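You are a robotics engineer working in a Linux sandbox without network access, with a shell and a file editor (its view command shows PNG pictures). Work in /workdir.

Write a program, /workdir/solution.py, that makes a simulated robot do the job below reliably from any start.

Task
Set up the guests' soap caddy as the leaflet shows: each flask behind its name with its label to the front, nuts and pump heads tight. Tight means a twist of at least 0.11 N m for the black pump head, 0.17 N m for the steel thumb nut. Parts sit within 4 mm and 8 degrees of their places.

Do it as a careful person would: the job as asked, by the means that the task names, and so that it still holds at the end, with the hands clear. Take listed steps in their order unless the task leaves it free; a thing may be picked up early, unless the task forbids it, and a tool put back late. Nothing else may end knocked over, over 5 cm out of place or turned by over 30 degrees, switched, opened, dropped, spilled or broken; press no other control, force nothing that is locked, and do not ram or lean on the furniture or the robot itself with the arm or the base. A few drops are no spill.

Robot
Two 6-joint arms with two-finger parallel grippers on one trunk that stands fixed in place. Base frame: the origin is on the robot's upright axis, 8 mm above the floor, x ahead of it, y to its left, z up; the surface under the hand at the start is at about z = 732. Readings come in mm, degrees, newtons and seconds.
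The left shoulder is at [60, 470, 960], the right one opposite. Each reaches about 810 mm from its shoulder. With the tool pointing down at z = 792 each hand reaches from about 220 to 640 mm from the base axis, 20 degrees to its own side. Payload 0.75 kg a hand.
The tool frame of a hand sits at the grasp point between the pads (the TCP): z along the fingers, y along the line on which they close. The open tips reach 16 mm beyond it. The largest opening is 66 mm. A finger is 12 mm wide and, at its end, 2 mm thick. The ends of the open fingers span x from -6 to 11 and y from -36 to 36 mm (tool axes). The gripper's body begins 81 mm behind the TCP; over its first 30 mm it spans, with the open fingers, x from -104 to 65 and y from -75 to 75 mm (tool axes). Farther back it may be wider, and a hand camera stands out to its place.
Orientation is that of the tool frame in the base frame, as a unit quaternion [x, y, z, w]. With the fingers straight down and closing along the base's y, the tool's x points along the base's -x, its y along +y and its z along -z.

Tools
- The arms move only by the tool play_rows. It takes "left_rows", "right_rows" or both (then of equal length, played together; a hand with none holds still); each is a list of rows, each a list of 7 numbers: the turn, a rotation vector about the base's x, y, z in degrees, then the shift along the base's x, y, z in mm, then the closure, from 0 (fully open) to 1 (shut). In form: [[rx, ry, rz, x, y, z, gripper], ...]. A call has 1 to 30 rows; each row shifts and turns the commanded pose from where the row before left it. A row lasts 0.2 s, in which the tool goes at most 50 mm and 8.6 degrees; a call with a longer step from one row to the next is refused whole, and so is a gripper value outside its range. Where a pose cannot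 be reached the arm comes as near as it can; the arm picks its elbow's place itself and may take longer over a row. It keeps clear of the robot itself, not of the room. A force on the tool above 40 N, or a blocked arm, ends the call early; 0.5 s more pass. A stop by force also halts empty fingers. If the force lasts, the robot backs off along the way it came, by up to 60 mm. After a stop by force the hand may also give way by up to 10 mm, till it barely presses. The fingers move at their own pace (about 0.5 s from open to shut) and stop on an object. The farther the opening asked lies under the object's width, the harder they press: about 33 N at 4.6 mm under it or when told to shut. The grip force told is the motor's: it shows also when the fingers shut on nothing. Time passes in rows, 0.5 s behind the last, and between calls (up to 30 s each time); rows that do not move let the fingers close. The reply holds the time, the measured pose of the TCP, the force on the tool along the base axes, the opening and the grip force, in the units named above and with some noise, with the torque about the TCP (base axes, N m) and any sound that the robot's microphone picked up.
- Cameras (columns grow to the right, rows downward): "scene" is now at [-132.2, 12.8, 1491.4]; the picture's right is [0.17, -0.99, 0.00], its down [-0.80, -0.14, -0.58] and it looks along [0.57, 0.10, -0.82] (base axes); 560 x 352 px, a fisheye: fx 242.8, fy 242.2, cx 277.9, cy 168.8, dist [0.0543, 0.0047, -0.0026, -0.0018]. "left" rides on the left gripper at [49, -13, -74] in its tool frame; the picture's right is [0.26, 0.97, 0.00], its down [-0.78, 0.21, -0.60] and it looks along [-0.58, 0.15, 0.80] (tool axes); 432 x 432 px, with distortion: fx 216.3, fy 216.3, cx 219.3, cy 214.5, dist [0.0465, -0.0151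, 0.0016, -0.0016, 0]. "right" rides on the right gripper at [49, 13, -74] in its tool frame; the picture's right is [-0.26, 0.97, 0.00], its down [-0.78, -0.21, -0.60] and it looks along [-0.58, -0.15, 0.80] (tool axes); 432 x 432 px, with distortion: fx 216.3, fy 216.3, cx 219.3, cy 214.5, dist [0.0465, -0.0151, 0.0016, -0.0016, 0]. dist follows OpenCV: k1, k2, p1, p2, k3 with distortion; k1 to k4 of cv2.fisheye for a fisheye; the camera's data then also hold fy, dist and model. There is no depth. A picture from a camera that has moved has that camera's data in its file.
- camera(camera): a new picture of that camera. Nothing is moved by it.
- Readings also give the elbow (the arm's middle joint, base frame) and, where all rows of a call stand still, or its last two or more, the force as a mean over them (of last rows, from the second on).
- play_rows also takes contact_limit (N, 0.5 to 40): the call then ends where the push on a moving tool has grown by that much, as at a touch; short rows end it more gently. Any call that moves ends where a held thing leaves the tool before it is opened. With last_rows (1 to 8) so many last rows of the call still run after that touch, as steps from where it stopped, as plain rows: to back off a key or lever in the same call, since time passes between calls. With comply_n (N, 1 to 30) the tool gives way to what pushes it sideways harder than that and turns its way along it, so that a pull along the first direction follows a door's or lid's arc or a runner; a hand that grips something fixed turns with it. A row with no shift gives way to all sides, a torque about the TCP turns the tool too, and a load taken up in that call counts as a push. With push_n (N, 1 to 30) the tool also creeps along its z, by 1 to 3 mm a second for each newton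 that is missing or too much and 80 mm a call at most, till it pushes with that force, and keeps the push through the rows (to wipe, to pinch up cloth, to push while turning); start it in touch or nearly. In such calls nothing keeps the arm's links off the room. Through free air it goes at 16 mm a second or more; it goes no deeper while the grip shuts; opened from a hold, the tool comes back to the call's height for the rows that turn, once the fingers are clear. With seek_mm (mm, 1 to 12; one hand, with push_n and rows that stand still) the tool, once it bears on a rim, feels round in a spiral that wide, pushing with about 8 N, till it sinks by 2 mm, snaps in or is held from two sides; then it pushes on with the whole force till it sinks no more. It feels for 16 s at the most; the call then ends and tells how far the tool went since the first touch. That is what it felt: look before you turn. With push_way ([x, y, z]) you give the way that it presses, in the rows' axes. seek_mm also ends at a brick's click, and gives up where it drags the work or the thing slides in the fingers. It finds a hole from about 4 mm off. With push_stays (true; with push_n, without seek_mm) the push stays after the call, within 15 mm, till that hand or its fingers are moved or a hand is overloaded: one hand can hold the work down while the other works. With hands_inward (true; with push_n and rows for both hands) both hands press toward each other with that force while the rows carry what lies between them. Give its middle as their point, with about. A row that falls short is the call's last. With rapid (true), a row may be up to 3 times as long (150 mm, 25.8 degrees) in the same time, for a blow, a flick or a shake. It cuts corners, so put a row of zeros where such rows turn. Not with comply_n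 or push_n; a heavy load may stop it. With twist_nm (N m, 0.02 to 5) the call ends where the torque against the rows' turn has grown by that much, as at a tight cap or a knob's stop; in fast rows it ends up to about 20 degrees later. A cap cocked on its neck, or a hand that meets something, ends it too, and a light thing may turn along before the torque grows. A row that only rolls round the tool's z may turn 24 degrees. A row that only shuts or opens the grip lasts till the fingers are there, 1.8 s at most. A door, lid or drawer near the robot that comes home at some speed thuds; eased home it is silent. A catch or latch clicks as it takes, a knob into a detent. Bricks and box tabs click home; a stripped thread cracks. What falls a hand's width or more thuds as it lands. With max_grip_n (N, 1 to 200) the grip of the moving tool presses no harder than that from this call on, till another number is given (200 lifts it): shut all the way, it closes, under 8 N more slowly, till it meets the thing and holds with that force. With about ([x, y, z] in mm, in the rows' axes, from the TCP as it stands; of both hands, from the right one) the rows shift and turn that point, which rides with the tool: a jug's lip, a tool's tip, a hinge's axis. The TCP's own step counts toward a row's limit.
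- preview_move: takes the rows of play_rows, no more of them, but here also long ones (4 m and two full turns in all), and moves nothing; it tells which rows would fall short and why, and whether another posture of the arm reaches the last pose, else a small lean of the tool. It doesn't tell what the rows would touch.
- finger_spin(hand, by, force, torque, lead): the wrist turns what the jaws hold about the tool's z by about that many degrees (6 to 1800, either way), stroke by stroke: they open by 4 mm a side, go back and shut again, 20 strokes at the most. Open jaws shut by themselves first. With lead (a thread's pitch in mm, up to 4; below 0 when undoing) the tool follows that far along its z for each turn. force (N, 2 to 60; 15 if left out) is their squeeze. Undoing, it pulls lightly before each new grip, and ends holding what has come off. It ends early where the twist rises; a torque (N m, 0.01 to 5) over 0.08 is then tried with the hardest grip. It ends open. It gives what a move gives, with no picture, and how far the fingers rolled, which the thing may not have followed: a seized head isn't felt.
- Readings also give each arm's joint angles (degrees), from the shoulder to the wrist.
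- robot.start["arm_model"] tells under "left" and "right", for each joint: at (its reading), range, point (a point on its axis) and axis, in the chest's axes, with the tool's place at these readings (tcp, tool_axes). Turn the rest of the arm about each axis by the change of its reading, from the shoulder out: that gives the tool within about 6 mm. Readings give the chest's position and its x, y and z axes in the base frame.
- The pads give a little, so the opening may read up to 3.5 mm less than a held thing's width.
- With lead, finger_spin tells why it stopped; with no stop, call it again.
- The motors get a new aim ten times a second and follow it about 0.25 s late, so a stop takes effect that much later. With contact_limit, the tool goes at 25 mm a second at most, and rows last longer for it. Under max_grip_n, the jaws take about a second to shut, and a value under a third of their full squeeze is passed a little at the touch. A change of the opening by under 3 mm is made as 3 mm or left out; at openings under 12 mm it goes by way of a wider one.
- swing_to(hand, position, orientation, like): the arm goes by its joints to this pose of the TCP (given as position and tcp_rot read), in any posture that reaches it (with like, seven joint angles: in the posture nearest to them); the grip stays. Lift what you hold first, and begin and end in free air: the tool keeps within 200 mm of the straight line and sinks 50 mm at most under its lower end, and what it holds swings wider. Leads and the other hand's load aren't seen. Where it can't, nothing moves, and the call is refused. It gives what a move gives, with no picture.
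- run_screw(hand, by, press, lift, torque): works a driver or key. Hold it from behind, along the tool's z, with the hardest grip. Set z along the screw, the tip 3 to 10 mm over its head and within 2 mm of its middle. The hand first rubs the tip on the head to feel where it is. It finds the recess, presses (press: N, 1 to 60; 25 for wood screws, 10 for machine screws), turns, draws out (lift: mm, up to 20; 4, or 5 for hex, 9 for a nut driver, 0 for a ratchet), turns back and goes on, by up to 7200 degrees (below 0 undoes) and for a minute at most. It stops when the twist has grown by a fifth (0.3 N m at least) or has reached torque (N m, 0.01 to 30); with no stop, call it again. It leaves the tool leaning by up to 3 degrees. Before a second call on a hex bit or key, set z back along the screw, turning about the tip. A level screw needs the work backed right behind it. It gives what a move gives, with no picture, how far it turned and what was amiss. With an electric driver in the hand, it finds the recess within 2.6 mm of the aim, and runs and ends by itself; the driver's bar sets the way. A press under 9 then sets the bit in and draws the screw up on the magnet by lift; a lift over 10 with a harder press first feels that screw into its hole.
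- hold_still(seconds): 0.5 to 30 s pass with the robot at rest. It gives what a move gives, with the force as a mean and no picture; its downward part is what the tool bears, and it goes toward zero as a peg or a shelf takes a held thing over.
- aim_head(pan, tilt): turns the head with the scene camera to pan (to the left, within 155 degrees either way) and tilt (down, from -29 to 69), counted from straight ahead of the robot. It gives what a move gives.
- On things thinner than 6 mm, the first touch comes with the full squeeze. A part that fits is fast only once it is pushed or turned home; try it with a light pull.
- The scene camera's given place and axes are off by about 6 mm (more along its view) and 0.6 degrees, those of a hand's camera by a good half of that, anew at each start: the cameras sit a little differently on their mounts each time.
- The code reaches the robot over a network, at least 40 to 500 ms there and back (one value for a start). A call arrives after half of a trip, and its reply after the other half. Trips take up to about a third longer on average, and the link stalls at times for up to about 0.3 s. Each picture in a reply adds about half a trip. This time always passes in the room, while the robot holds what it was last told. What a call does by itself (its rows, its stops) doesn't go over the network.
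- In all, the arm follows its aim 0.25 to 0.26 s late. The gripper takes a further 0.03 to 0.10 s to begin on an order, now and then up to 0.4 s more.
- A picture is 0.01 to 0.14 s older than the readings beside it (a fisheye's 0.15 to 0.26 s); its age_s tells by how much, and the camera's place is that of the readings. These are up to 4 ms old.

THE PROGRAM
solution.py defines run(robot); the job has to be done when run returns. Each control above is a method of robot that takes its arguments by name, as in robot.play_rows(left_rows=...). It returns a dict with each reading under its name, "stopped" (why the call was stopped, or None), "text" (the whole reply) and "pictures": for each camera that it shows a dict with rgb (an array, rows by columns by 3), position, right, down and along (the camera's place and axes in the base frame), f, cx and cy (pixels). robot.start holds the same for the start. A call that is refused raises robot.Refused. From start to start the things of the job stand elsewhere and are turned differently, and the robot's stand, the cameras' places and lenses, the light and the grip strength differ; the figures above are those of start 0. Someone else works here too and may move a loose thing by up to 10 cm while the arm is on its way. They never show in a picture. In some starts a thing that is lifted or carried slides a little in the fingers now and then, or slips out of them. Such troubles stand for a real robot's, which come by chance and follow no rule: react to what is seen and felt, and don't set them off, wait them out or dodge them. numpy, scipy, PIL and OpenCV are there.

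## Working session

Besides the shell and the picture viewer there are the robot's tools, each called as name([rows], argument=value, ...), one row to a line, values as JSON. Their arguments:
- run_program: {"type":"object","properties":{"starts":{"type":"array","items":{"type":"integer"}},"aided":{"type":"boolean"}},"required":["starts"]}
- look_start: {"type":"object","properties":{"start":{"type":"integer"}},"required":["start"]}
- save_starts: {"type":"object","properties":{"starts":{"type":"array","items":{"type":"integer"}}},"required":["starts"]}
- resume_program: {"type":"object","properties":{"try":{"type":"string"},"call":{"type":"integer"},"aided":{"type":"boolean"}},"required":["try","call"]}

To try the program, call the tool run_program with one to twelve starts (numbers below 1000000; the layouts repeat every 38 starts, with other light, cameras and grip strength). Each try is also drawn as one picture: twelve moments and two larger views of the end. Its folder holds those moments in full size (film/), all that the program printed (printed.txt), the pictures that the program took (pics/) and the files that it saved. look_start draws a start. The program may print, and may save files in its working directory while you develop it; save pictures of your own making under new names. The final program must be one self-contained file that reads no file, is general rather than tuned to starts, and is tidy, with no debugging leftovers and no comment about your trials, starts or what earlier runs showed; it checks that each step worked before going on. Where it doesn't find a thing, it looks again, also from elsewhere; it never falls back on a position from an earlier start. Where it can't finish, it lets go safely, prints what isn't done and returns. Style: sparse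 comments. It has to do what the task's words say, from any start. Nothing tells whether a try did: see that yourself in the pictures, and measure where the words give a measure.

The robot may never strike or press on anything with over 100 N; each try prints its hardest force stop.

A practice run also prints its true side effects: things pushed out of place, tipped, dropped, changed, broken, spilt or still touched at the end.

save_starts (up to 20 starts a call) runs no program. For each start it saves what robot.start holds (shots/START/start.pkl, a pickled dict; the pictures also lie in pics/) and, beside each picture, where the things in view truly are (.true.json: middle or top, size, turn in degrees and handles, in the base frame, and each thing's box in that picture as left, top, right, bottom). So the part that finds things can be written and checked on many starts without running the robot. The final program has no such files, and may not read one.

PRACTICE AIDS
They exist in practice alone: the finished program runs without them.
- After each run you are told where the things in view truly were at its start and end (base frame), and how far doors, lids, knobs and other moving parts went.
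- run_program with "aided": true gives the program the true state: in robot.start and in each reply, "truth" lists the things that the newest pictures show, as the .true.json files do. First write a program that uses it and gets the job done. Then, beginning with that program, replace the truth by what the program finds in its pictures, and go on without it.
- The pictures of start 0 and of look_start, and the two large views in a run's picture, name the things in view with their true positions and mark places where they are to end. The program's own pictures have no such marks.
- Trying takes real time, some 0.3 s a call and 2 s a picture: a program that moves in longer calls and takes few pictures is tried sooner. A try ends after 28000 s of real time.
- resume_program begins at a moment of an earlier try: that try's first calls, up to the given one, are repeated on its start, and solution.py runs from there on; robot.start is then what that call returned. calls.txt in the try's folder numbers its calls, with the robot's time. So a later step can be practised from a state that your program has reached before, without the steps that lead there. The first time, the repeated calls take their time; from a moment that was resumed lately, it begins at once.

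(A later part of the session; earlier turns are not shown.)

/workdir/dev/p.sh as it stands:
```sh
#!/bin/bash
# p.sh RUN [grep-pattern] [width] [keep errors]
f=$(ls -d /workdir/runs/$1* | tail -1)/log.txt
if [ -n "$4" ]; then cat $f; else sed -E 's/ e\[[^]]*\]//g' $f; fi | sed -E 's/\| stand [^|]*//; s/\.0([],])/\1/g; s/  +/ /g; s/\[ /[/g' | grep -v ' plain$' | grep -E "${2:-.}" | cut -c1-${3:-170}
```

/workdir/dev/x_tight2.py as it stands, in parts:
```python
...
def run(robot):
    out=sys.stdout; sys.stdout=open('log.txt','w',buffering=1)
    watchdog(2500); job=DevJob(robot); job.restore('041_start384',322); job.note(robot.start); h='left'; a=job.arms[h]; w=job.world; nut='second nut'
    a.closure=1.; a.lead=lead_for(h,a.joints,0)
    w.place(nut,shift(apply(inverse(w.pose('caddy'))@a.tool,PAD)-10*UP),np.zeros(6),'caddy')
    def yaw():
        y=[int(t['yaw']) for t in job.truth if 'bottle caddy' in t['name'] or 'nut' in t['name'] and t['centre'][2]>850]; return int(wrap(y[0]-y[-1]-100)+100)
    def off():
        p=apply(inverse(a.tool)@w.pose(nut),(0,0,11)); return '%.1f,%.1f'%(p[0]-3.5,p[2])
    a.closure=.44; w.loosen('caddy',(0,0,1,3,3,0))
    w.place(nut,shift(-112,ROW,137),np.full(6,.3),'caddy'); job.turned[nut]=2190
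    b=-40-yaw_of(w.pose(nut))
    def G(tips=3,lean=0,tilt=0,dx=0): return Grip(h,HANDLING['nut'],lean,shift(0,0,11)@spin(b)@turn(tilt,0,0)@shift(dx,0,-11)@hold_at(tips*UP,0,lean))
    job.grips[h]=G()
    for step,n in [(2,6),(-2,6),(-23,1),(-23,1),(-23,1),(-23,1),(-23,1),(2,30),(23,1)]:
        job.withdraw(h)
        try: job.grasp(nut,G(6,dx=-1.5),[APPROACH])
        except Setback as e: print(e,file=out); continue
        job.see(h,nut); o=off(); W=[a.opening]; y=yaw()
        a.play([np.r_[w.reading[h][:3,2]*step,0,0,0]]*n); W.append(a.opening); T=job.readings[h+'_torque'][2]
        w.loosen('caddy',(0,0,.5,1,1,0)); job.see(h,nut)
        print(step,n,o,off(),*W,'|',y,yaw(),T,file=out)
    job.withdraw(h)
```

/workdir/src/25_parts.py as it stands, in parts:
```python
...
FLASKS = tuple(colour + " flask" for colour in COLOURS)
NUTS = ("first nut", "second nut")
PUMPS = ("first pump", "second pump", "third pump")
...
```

```bash
cd /workdir; dev/p.sh 041_start384 '.' 150 | awk '/\[482\] down/{f=1} f' | grep -v -E '^#|step' | sed -E 's/second nut/n2/; s/first nut/n1/; s/play_rows stopped //; s/; the commanded.*//' | head -32; echo; dev/p.sh 041_start382 '.' 150 | awk '/\[686\] stroke/{f=1} f' | grep -v -E '^#|step' | sed -E 's/second nut/n2/; s/first nut/n1/; s/play_rows stopped //; s/; the commanded.*//' | head -22
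```

```text
 [482] down n1 [-8.1 -2.3 0.3 0.7 -0.6 -0.9] [4, 3.7, 3.8] 22.8
Setback at the right thumb nut: the n1 does not go into its place
** CHECKPOINT 482 t 963.5 cpu 88 recover
 choose n1 right [0.22, 0.22, 0.22, 0.18, 0.07, 0.08, -0.06, 0.12, 0.02, 0.22, 0.23] True [473.7 -84.8 916. ] 
** CHECKPOINT 514 t 1032.4 cpu 92 recovered
== [514] n1 right lean 10 w23 to caddy cost 0.0 [112. 25.2 143. ] 150 True
 [533] lowered n1 [-1.3 -0.7 0. 0.6 -1.5 -0. ] [-7.5, -6, 0.4] 22.9
 [536] down n1 [-1.8 -0. -0.1 0.8 -2. -0. ] [7.5, 9.2, 2.2] 22.8
 [538] stroke n1 r10 w22.8 52/52 sum 52 STOP Tz 0.0 g24.0 true [(900, -84.0)] F [-5.8, -5.4, -1.1] pad [0.7 -2.8 12.5]
 tug rise 9.2
Setback at the right thumb nut: the n1 has not taken its thread
** CHECKPOINT 539 t 1078.8 cpu 94 recover
!! [542] in row 6 (right hand): the held thing left the tool
 choose n1 right [-0.04, 0.02, -0.07, -0.01, -0.11, -0.05, -0.02, -0.04, -0.12, -0.05] False
Setback at the left thumb nut: the n1 is not in the hand as it was
** CHECKPOINT 548 t 1097.5 cpu 95 recover
 choose n1 caddy [0.27, 0.27] True [470.1 -87.7 891.7] 
** CHECKPOINT 577 t 1154.5 cpu 98 recovered
 [589] stroke n1 r0 w22.8 243/242 sum 243 Tz 0.05 g24.4 true [(899, 41.0)] F [6, 7.5, 0.9] pad [-0.7 -0.9 9.8]
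 [599] stroke n1 r10 w22.8 180/180 sum 422 Tz 0.05 g23.7 true [(899, -138.0)] F [-7.3, -6.2, -0.5] pad [-3.2 -1.9 9.5]
 [615] stroke n1 r0 w22.8 242/242 sum 664 Tz 0.1 g24.1 true [(898, -19.0)] F [11.1, 11.5, 0] pad [-2. 0.2 9.5]
 [624] stroke n1 r0 w22.8 242/242 sum 906 Tz 0.05 g24.5 true [(897, 100.0)] F [9.6, 10, 1.3] pad [-2.6 -0.4 9.7]
 [632] stroke n1 r0 w22.8 242/242 sum 1149 Tz 0.03 g23.7 true [(897, -141.0)] F [10.1, 10.3, 1] pad [0.1 -0.4 10.4]
 [640] stroke n1 r0 w22.8 242/242 sum 1391 Tz 0.07 g24.4 true [(896, -22.0)] F [9.5, 7.5, 1.2] pad [0.2 -0. 9.5]
 [648] stroke n1 r0 w22.9 242/242 sum 1633 Tz 0.05 g23.7 true [(895, 98.0)] F [12.7, 12.2, -0.9] pad [-3.1 0.4 10.9]
 [656] stroke n1 r0 w22.8 242/242 sum 1875 Tz 0.05 g24.1 true [(895, -142.0)] F [5.5, 5.6, 0] pad [-3.1 0.1 10.4]
 [665] stroke n1 r0 w22.8 242/242 sum 2117 Tz 0.08 g24.4 true [(894, -22.0)] F [2.5, 2.7, 0.5] pad [-2.4 0.3 10.2]
 [674] stroke n1 r0 w22.9 242/242 sum 2359 Tz 0.17 g23.3 true [(894, -40.0)] F [10.9, 9.3, 0.2] pad [-0.5 -1. 11.2]
 [681] stroke n1 r0 w22.9 241/242 sum 2600 Tz 0.17 g24.2 true [(894, -42.0)] F [6.1, 5.7, -1.1] pad [-1.1 -2.1 9.9]
 [689] stroke n1 r0 w0.0 214/242 sum 2814 STOP Tz -0.04 g19.2 true [(894, -48.0)] F [-7.8, -4.8, -2.3] pad [-16.6 -7.4 9.2]
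 [698] stroke n1 r0 w23.0 FIRM 18/18 sum 2832 Tz 0.13 g24.1 true [(894, -51.0)] F [-8.4, -7.6, 3.8] pad [0.4 0.5 8.6]
!! [702] in row 16 (right hand): the held thing left the tool

 [686] stroke n1 l30 w22.6 143/142 sum 203 Tz 0.1 g23.1 true [(890, 5.0)] F [-15.4, 13.6, 2.4] pad [-0.7 1.7 12.3]
 [694] stroke n1 l30 w23.0 143/142 sum 346 Tz 0.13 g22.0 true [(889, -138.0)] F [-13.4, 8.8, 1] pad [-0.9 0.3 10.4]
 [699] stroke n1 l30 w23.0 143/142 sum 488 Tz 0.08 g22.0 true [(889, 80.0)] F [-13.2, 10.7, 1.5] pad [0. 0.3 11.1]
 [706] stroke n1 l30 w22.6 143/142 sum 631 Tz 0.09 g22.0 true [(889, -58.0)] F [-17.8, 15.5, 1.7] pad [0.1 2. 9.8]
 [712] stroke n1 l30 w23.0 143/142 sum 774 Tz 0.1 g22.3 true [(888, 158.0)] F [-13.9, 10.9, 1.6] pad [-0.2 0.3 11.9]
 [717] stroke n1 l30 w23.0 143/142 sum 917 Tz 0.14 g21.9 true [(888, 17.0)] F [-14, 11.5, 1.2] pad [0.3 -0.3 12. ]
 [726] stroke n1 l30 w23.0 142/142 sum 1059 Tz 0.08 g22.0 true [(887, -122.0)] F [-16.3, 12.4, 0] pad [-0.8 1.2 10.6]
 [731] stroke n1 l30 w22.6 143/142 sum 1202 Tz 0.12 g22.2 true [(887, 96.0)] F [-16.1, 12.6, 0.4] pad [-0.2 -0.7 12.4]
 [737] stroke n1 l30 w23.0 143/142 sum 1344 Tz 0.07 g22.1 true [(887, -47.0)] F [-8.9, 5.9, -0.1] pad [-0.8 -0.6 10.5]
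 [742] stroke n1 l30 w23.0 143/142 sum 1487 Tz 0.11 g21.5 true [(886, 171.0)] F [-15.2, 10.3, 0.7] pad [-0.9 1.9 11.4]
 [747] stroke n1 l30 w22.6 143/142 sum 1630 Tz 0.03 g21.9 true [(886, 31.0)] F [-10.8, 6.9, 0.8] pad [-0.3 0.3 11. ]
 [751] stroke n1 l30 w23.0 143/142 sum 1773 Tz 0.11 g22.3 true [(885, -112.0)] F [-12.8, 10.2, 0.2] pad [0.3 0.1 10.9]
 [757] stroke n1 l30 w23.0 142/142 sum 1915 Tz 0.08 g22.3 true [(885, 107.0)] F [-14.5, 12.8, 0.6] pad [-0.4 2.5 10.9]
 [763] stroke n1 l30 w23.0 143/142 sum 2058 Tz 0.05 g22.1 true [(885, -35.0)] F [-13.5, 10.1, 0.5] pad [0.5 0.7 11.7]
 [769] stroke n1 l30 w23.0 142/142 sum 2200 Tz 0.22 g22.3 true [(884, -156.0)] F [-10.3, 7.1, -0.7] pad [0.3 -0.8 12.6]
 [774] stroke n1 l30 w22.6 142/142 sum 2342 Tz 0.22 g22.6 true [(884, -157.0)] F [-12.8, 7.7, -0.2] pad [0.4 -4.1 13.7]
 [781] stroke n1 l30 w23.0 6/142 sum 2348 STOP Tz -0.16 g21.9 true [(884, -158.0)] F [-3.9, 9.6, 0.6] pad [-0.5 0.1 12.7]
 [787] stroke n1 l30 w23.0 FIRM 18/18 sum 2366 Tz 0.21 g21.8 true [(884, -158.0)] F [6, -9.9, -1.1] pad [-0.3 0.6 12.3]
 [794] stroke n1 l30 w22.6 142/142 sum 2508 Tz 0.22 g21.9 true [(884, -174.0)] F [-11.7, 7.1, 0.5] pad [0.3 -2.1 10.2]
 [800] stroke n1 l30 w19.1 143/142 sum 2651 Tz 0.23 g22.3 true [(884, -175.0)] F [-12.8, 1.6, -0.1] pad [-0.7 -13.6 14.6]
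 [805] stroke n1 l30 w22.6 37/142 sum 2687 STOP Tz -0.16 g22.1 true [(884, -176.0)] F [-3, 5.8, 0.3] pad [1.8 -0.4 13.7]
 [813] stroke n1 l30 w23.0 FIRM 18/18 sum 2705 Tz 0.14 g22.1 true [(884, -176.0)] F [7.6, -13.8, 0.5] pad [-2.4 -1.1 11.2]
```

```bash
cd /workdir; cat src/60_finder.py; cat src/45_room.py
```

```text
# ---------------------------------------------------------------- finding the things

BORNE_OUT = 0.09


# Where a hand takes its pictures of the table: x, y toward its own side, yaw outward and lean.
TOUR = [(430, 400, -70, 0), (380, 170, -20, 0), (280, 110, -10, -8), (380, 130, 55, 0)]
SEARCH_ORDER = ("caddy", *FLASKS, "plate", "dish", "leaflet", "stand", *PUMPS, *NUTS)


def attitudes(name):
    """Groups of ways in which a thing may rest over the table, the likelier first."""
    if name in PUMPS:
        return [LYING["pump"]]
    if name in FLASKS:
        return [[np.eye(4)], LYING["flask"][:1]]
    return [[shift(0, 0, REST_TOP)]] * (name == "plate") + [[np.eye(4)]]


def perches(name):
    """The holes and seats in which a part may sit."""
    seats = [(task.holder, task.local) for step in STEPS for task in step if name in task.parts]
    return [("stand", shift(x, 0, STAND_TOP)) for x in SLOTS if name in PUMPS] + seats


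class Finder(Rig):
    def __init__(self, robot):
        super().__init__(robot)
        self.handled = set()

    def views(self, pictures, tint):
        return [(picture, depth_map(picture, self.bodies(picture.camera), tint)) for picture in self.recalled(pictures)]

    def weigh(self, pictures, name):
        """Fits a thing to earlier pictures, the most telling first, and tells how strongly they bear it out."""
        matches = [self.match(picture, name) for picture in self.recalled(pictures)]
        order = ranked((-support(match), picture) for match, picture in zip(matches, pictures) if match.length > 20)
        if order and order[0][0] < 0:
            matches = [self.fit(picture, name, lenient=False) for picture in self.recalled(k for _, k in order)]
        return sum(map(support, matches)) / (sum(match.length ** 0.5 for match in matches) + 8)

    def choose(self, pictures, name, holder, guesses, doubt):
        """Settles on the pose that the pictures bear out best, if they bear one out."""
        world = self.world
        world.forget(name)
        before = world.state()

        def trial(local):
            world.place(name, local, np.zeros(6), holder)
            world.loosen(name, doubt)
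            result = (self.weigh(pictures, name), world.local[name], world.state())
            self.tried(name, result[0])
            world.restore(before)
            return result

        results = sorted(map(trial, guesses), key=lambda result: -result[0])
        results += [trial(local) for score, local, _ in results[:2] if score > max(results[0][0] - 0.05, 0)]
        score, _, state = max(results, key=lambda result: result[0], default=(0, None, None))
        if score > BORNE_OUT:
            world.restore(state)
        return score > BORNE_OUT

    def search(self, pictures, name):
        world = self.world
        world.forget(name)
        for holder, local in perches(name):
            guesses = [local @ spin(yaw) for yaw in range(0, 360, 60 if name in PUMPS else 360)]
            doubt = (1, 1, 20 if name in PUMPS else 2, 1.5, 1.5, 0.5 if holder == "stand" else 3)
            if (holder in world.local and (holder == "stand" or name in self.handled)
                    and vacant(world, world.pose(holder) @ local) and self.choose(pictures, name, holder, guesses, doubt)):
                return True
        # The hands' cameras are known well enough for a search only after they have seen something.
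        views = self.views(pictures if world.things() else pictures[:1], tint_of(name))
        for group in attitudes(name):
            table, lying = world.pose("table"), tilt_of(group[0]) > 5
            doubt = (6, 6, 10, 5, 5, 4) if lying else (0, 0, 10 if name in FLASKS else 3, 5, 5, 0.1)
            found = [(score, local) for attitude in group
                     for score, local in likely_poses(views, table[2, 3], world.table_edge, name, attitude, 5)
                     if vacant(world, table @ local, "rest")]
            guesses = [local for score, local in found if score > (0.4 if lying else 0.7) * max(k for k, _ in found)]
            if self.choose(pictures, name, "table", guesses, doubt if world.things() else (0, 0, 4, 25, 15, 0.1)):
                if name in PUMPS:
                    self.choose(pictures, name, "table", [world.local[name] @ spin(k) for k in range(0, 360, 45)], doubt)
                if name == "plate" and group[0][2, 3]:
                    world.place("rest", inverse(group[0]), (0.1, 0.1, 1, 2, 2, 0.1), name)
                    world.attach("rest", "table")
                return name in world.local
        return False

    def tour(self, offset):
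        """Pictures of the whole table."""
        self.park(*HANDS)
        pictures = [self.picture("scene")]
        for hand, side in SIDE.items():
            if not self.load(hand):
                self.arms[hand].open_to(FULL_OPENING)
            for x, y, yaw, lean in TOUR:
                view = shift(x - offset, (y + offset) * side, 1070) @ spin((yaw - offset / 2) * side) @ turn(0, -lean, 0)
                self.travel(hand, within_reach(hand, view @ DOWNWARD))
                pictures.append(self.picture(hand))
            self.park(hand)
            pictures.append(self.picture(hand))
        return pictures

    def take_stock(self, pictures, trusted=()):
        """Checks the known things against the pictures and searches them for the others."""
        world = self.world
        for name in SEARCH_ORDER:
            if name in world.local and name not in trusted:
                world.loosen(name, (0, 0, 2, 3, 3, 0))
                before = world.state()
                if self.weigh(pictures, name) < (0 if world.children(name) else BORNE_OUT):
                    world.restore(before)
                    world.forget(name)
        for name in SEARCH_ORDER:
            if name in ("caddy", "plate") and not self.handled:
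                world.table_edge = table_edge(self.views(pictures, "bare"), world.pose("table")[2, 3])
            if name not in world.local:
                self.search(pictures, name)

    def close_ups(self, points, count, subject=None):
        """Pictures of the points from several sides."""
        self.park(*HANDS)
        options, pictures = [view for hand in HANDS for view in self.vantages(hand, points, subject)], []
        while options and len(pictures) < count:
            _, hand, tool, way = ranked(options)[0]
            self.park(other(hand))
            self.arms[hand].open_to(FULL_OPENING)
            self.travel(hand, tool)
            pictures.append(self.look(hand, [name for name in ("caddy", "stand") if name in self.world.local])[0])
            options = [view for view in options if view[3] @ way < 0.82]
        return pictures

    def find_label(self, flask):
        """Looks at a flask from the side until only one of its faces can have the label."""
        for _ in range(3):
            signs, options = self.world.labels.get(flask, np.zeros(4)), []
            faces = np.nonzero(signs > signs[0] - 0.6)[0]
            for face, hand in itertools.product(faces, HANDS) if len(faces) > 1 else ():
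                pose = self.world.pose(flask) @ spin(90 * face)
                views = self.vantages(hand, apply(pose, box(11, (-23,), (55, 72, 90))), flask)
                options += [view for view in views if view[3] @ pose[:3, 1] > 0.33]
            if not options:
                return len(faces) == 1
            _, hand, tool, _ = ranked(options)[0]
            self.park(other(hand))
            self.travel(hand, tool)
            self.look(hand, ["caddy", flask])
        return False
# ---------------------------------------------------------------- room to move

def surface_points(solids, spacing=5):
    rng, points = np.random.default_rng(0), []
    for solid in solids:
        hull = ConvexHull(solid.points)
        found = [np.linspace(a, b, int(norm(a - b) / 2) + 2) for a, b in solid.ends]
        for corners in solid.points[hull.simplices]:
            area = norm(np.cross(corners[1] - corners[0], corners[2] - corners[0])) / 2
            found.append(rng.dirichlet((1, 1, 1), int(area / spacing ** 2)) @ corners)
        found = np.concatenate(found)
        for hole in solid.holes:
            found = found[(found @ hole.planes[:, :3].T + hole.planes[:, 3]).max(1) > 0.01]
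        points.append(found[np.unique(np.round(found / spacing), axis=0, return_index=True)[1]])
    return np.concatenate(points)


class Bulk:
    """Convex pieces in the tool's frame, each with the distance that it should keep from things."""

    def __init__(self, opening, load=None):
        pieces = [(solid.points, 15) for solid in HAND]
        for side in (-1, 1):
            tip, joint = box((-2, 9), (0, 2), (16,)), box((-6.5, 11.5), (1.5, 6.5), (3,))
            knuckle = box((-22, 21), (6, 25), (-40,))
            for points, want in ((np.r_[tip, joint], 2), (np.r_[joint, knuckle], 6),
                                 (np.r_[knuckle, box(27.5, (7, 26.5), (-79, -50))], 10)):
                pieces.append(((points + [0, opening / 2, 0]) * [1, side, 1], want))
        if load is not None:
            pieces.append((load, 12))
        planes = [np.unique(ConvexHull(points).equations.round(4), axis=0) for points, _ in pieces]
        self.planes = np.array([np.resize(k, (max(map(len, planes)), 4)) for k in planes], np.float32)
        self.corners = np.array([np.resize(points, (12, 3)) for points, _ in pieces])
        self.want = vec(*[want for _, want in pieces])


def hand_points(tool, opening):
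    fingers = [(FINGER_POINTS + [0, opening / 2, 0]) * [1, side, 1] for side in (-1, 1)]
    return apply(tool, np.concatenate([HAND_POINTS, *fingers]))


def arm_points(hand, tool, opening):
    frames = arm_frames(hand, joints_for(hand, tool))
    return np.r_[hand_points(tool, opening), apply(frames[2], FOREARM_POINTS)]


POINTS = {name: surface_points(solids) for name, solids in SHAPES.items()}
CORNERS = {name: box(*zip(points.min(0), points.max(0))) for name, points in POINTS.items()}
HAND_POINTS, FINGER_POINTS = surface_points(HAND, 12), surface_points(FINGERS[1])
FOREARM_POINTS = surface_points([Solid(box(60, 60, (-40, FOREARM)))], 20)
PLATFORM_POINTS = surface_points([Solid(box((130, 175), 610, (770, 834)))], 8)


class Room:
    """What a hand has to keep clear of."""

    def __init__(self, world, without=(), more=()):
        clouds = [apply(world.pose(name), POINTS[name]) for name in world.things() if name not in without]
        points = np.concatenate([PLATFORM_POINTS, *clouds, *more])
        self.points = points[np.argsort(points[:, 2])].astype(np.float32)
        self.heights, self.floor = self.points[:, 2].copy(), world.pose("table")[2, 3]

    def gaps(self, bulk, tool):
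        corners = apply(tool, bulk.corners)
        gaps = corners[..., 2].min(1) - self.floor
        near = self.points[np.searchsorted(self.heights, np.float32(self.floor + gaps.min() - 40)):]
        low, high = corners.min((0, 1)) - 40, corners.max((0, 1)) + 40
        near = near[(near[:, 1] > low[1]) & (near[:, 1] < high[1]) & (near[:, 0] > low[0]) & (near[:, 0] < high[0])]
        planes = (bulk.planes @ inverse(tool)).astype(np.float32)
        return np.minimum(gaps, (planes[..., :3] @ near.T + planes[..., 3:]).max(1).min(1, initial=40))

    def crowding(self, bulk, tool, extra=0):
        gaps = self.gaps(bulk, tool)
        return BLOCKED if gaps.min() < 0 else np.sum(np.maximum(1 - gaps / (bulk.want + extra), 0) ** 2) * 3


def within_reach(hand, tool):
    """The tool pose, drawn toward the shoulder if it is too far."""
    wrist = tool[:3, 3] - tool[:3, 2] * HAND_LENGTH - SHOULDER[hand]
    excess = norm(wrist[:2]) - np.sqrt(max(584 ** 2 - wrist[2] ** 2, 1))
    return shift(*(-max(excess, 0) * unit(wrist[:2])), 0) @ tool


def route(world, room, bulk, hand, goal):
    """Joint angles along a clear way to a tool pose, by a lazily checked road map; None if there is none."""
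    rng, scale, start = np.random.default_rng(0), vec(9, 9, 6, 3.5, 3.5, 1.6), world.pose(hand)
    nodes = [world.joints_at(hand, start), world.joints_at(hand, goal)]
    vias = [raised(end, height) for end in (start, goal) for height in (30, 70, 120, 180, 250)]
    vias += [end @ shift(0, 0, -back) for end in (start, goal) for back in (40, 100)]
    for share in np.clip(rng.uniform(-0.3, 1.3, 50), 0, 1):
        between = world.tool_at(hand, nodes[0] + share * (nodes[1] - nodes[0]))
        vias.append(shift(rng.uniform((-130, -80, 0), (50, 80, 240))) @ between)
    vias = [within_reach(hand, via) for via in vias]
    nodes = np.array(nodes + [world.joints_at(hand, via) for via in vias if world.strain(hand, via) < BLOCKED])
    lengths = norm((nodes[:, None] - nodes) * scale, axis=2)
    tight = np.array([0, 0] + [room.crowding(bulk, world.tool_at(hand, q), 18) for q in nodes[2:]])
    costs, checked = lengths + 40 + 30 * (tight[:, None] + tight), {}

    def between(i, j, stride):
        return np.linspace(nodes[i], nodes[j], int(lengths[i, j] / stride) + 2)[1:]

    for _ in range(600):
        before, path = dijkstra(costs, indices=0, return_predecessors=True)[1], [1]
        while path[0] != 0:
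            path.insert(0, before[path[0]])
        edges = list(zip(path, path[1:]))
        fresh = [edge for edge in edges if frozenset(edge) not in checked]
        if not fresh:
            clear = all(checked[frozenset(edge)] < BLOCKED for edge in edges)
            return np.concatenate([between(*edge, 45) for edge in edges]) if clear else None
        (i, j), total = fresh[0], 0
        for q in rng.permutation(between(i, j, 22)[:-1]):
            total += room.crowding(bulk, world.tool_at(hand, q), 18)
            if total >= BLOCKED:
                break
        checked[frozenset((i, j))] = total
        costs[i, j] = costs[j, i] = costs[i, j] + 60 * total
    return None
```

```bash
cd /workdir; cp -r src src_old5; cat dev/ed.py; cat src/40_world.py
```

```text
def sub(f,a,b):
    import glob
    f=glob.glob('/workdir/src/'+f+'*')[0] if '/' not in f else '/workdir/'+f
    s=open(f).read(); assert s.count(a)==1,(f,s.count(a),a[:60]); open(f,'w').write(s.replace(a,b))
def swap(f,a,b,new):
    """replace from a up to (not including) b"""
    import glob
    f=glob.glob('/workdir/src/'+f+'*')[0] if '/' not in f else '/workdir/'+f
    s=open(f).read(); i=s.index(a); j=s.index(b,i+1) if b else len(s); open(f,'w').write(s[:i]+new+s[j:])
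# ---------------------------------------------------------------- where everything is

FREE = 1e3
ARM_DOUBT = vec(1, 0.8, 0.8, 3, 1.3, 1.5, 0.5, 0.5, 0.5, 4, 4, 4)
HAND_DOUBT = vec(0.25, 0.25, 0.2, 0.8, 0.8, 0.8)


class World:
    """A Kalman filter over a tree of frames. Each frame has six errors: turns and shifts in its own axes."""

    def __init__(self):
        names = ["table", "scene camera", *SHAPES]
        names += [hand + piece for hand in HANDS for piece in (" joints", " shoulder", "", " camera")]
        self.slot = {name: slice(6 * k, 6 * k + 6) for k, name in enumerate(names)}
        self.covariance = np.zeros((6 * len(names),) * 2)
        self.local, self.parent = {}, {}
        self.offsets = {hand: np.zeros(6) for hand in HANDS}
        self.reading, self.bent, self.labels, self.table_edge = {}, {}, {}, None
        self.place("table", shift(0, 0, 735), (0.03, 0.03, 0.01, 0.01, 0.01, 12))
        for hand in HANDS:
            self.place(hand + " shoulder", shift(SHOULDER[hand]), ARM_DOUBT[6:])
            self.place(hand + " joints", np.eye(4), ARM_DOUBT[:6], hand + " shoulder")
            self.place(hand, np.eye(4), HAND_DOUBT, hand + " joints")
            self.place(hand + " camera", CAMERA_MOUNT[hand], (0.4, 0.4, 0.4, 2.5, 2.5, 4.5), hand)

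    def place(self, name, local, doubt, parent=None):
        slot = self.slot[name]
        self.local[name], self.parent[name] = local, parent
        self.covariance[slot], self.covariance[:, slot] = 0, 0
        self.covariance[slot, slot] = np.diag(np.square(doubt))

    def forget(self, name):
        for child in self.children(name):
            self.forget(child)
        for record in (self.local, self.parent, self.labels):
            record.pop(name, None)

    def state(self):
        return copy.deepcopy(vars(self))

    def restore(self, state):
        vars(self).update(copy.deepcopy(state))

    def things(self):
        return [name for name in SHAPES if name in self.local]

    def children(self, name):
        return [thing for thing in self.things() if self.parent[thing] == name]

    def pose(self, name, seen_from=None):
        pose = self.pose(self.parent[name]) @ self.local[name] if name else np.eye(4)
        return inverse(self.pose(seen_from)) @ pose if seen_from else pose

    def gain(self, name):
        """The frame's twist for each error."""
        if name is None:
            return np.zeros((6, len(self.covariance)))
        gain, pose = self.gain(self.parent[name]), self.pose(name)
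        gain[:, self.slot[name]] = self.bent[name] if name in self.bent else twists(pose[:3, 3], pose[:3, :3])
        return gain

    def relative_gain(self, name, other, frame):
        return np.linalg.solve(twists(frame[:3, 3], frame[:3, :3]), self.gain(name) - self.gain(other))

    def doubt(self, name, other, frame):
        gain = self.relative_gain(name, other, frame)
        return gain @ self.covariance @ gain.T

    def attach(self, name, parent):
        change = np.eye(len(self.covariance))
        change[self.slot[name]] = self.relative_gain(name, parent, self.pose(name))
        self.covariance = change @ self.covariance @ change.T
        self.local[name], self.parent[name] = self.pose(name, parent), parent

    def note_label(self, flask, signs):
        """Adds up the signs of a label on a flask's four faces, and makes the likeliest face its front."""
        signs = self.labels.get(flask, vec(0.01, 0, 0, 0)) + signs
        face, change, slot = signs.argmax(), np.eye(len(self.covariance)), self.slot[flask]
        change[slot, slot] = np.kron(np.eye(2), spin(-90 * face)[:3, :3])
        self.covariance = change @ self.covariance @ change.T
        self.local[flask], self.labels[flask] = self.local[flask] @ spin(90 * face), np.roll(signs, -face)

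    def loosen(self, name, doubt):
        """Allows for an unseen move of a thing: about the pads in the tool's axes if it is held, else in the base's."""
        own, parent = self.pose(name), self.parent[name]
        frame = self.pose(parent) @ shift(PAD) if parent in HANDS else shift(own[:3, 3])
        spread = np.linalg.solve(twists(own[:3, 3], own[:3, :3]), twists(frame[:3, 3], frame[:3, :3])) * doubt
        self.covariance[self.slot[name], self.slot[name]] += spread @ spread.T

    def correct(self, gain, information, evidence):
        """Takes in a measurement of gain @ errors, in information form."""
        cross = self.covariance @ gain.T
        weight = cross @ np.linalg.inv(np.eye(len(gain)) + information @ gain @ cross)
        self.covariance -= weight @ information @ cross.T
        self.covariance = (self.covariance + self.covariance.T) / 2
        errors = weight @ evidence
        for name in self.local:
            step = errors[self.slot[name]]
            self.local[name] = self.local[name] @ shift(step[3:]) @ turn(step[:3])
        for hand in HANDS:
            self.offsets[hand] += errors[self.slot[hand + " joints"]]
            self.read(hand, self.reading[hand])

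    def pin(self, name, other, local, doubt):
        """Takes in that the thing has this pose in the other's frame, with these doubts along the pose's axes."""
        step = step_between(inverse(local) @ self.pose(name, other), np.eye(4))
        frame = self.pose(other) @ local @ shift(-step[3:])
        information = np.diag(1 / np.square(doubt))
        self.correct(self.relative_gain(name, other, frame), information, information @ step)

    def read(self, hand, reading):
        """Takes in a new reading; the part of the hand's error that no offset explains changes with the way gone."""
        way = step_between(self.reading.get(hand, reading), reading)
        kept, slot = np.exp(-norm(way[:3]) / 90 - norm(way[3:]) / 300), self.slot[hand]
        self.covariance[slot] *= kept
        self.covariance[:, slot] *= kept
        self.covariance[slot, slot] += np.diag(HAND_DOUBT ** 2) * (1 - kept ** 2)
        self.local[hand] = nudged(np.eye(4), kept * step_between(np.eye(4), self.local[hand]))
        joints = joints_for(hand, reading)
        frames = arm_frames(hand, joints + self.offsets[hand])
        self.local[hand + " joints"] = shift(-SHOULDER[hand]) @ frames[-1] @ inverse(arm_frames(hand, joints)[-1]) @ reading
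        self.reading[hand], self.bent[hand + " joints"] = reading, joint_twists(frames)

    def joints_at(self, hand, tool):
        """What the joints read when the tool truly has this pose."""
        plain = shift(SHOULDER[hand]) @ inverse(self.local[hand + " shoulder"]) @ tool @ inverse(self.local[hand])
        return joints_for(hand, plain) - self.offsets[hand]

    def tool_at(self, hand, joints):
        plain = arm_frames(hand, joints + self.offsets[hand])[-1]
        return self.local[hand + " shoulder"] @ shift(-SHOULDER[hand]) @ plain @ self.local[hand]

    def strain(self, hand, tool):
        """A cost that grows near the joints' limits."""
        joints = self.joints_at(hand, tool)
        margin = np.minimum(joints - JOINT_LOW, JOINT_HIGH - joints)
        return BLOCKED if margin.min() < 0 else np.sum(np.maximum(1 - margin / vec(5, 6, 16, 10, 10, 6), 0) ** 2)
```

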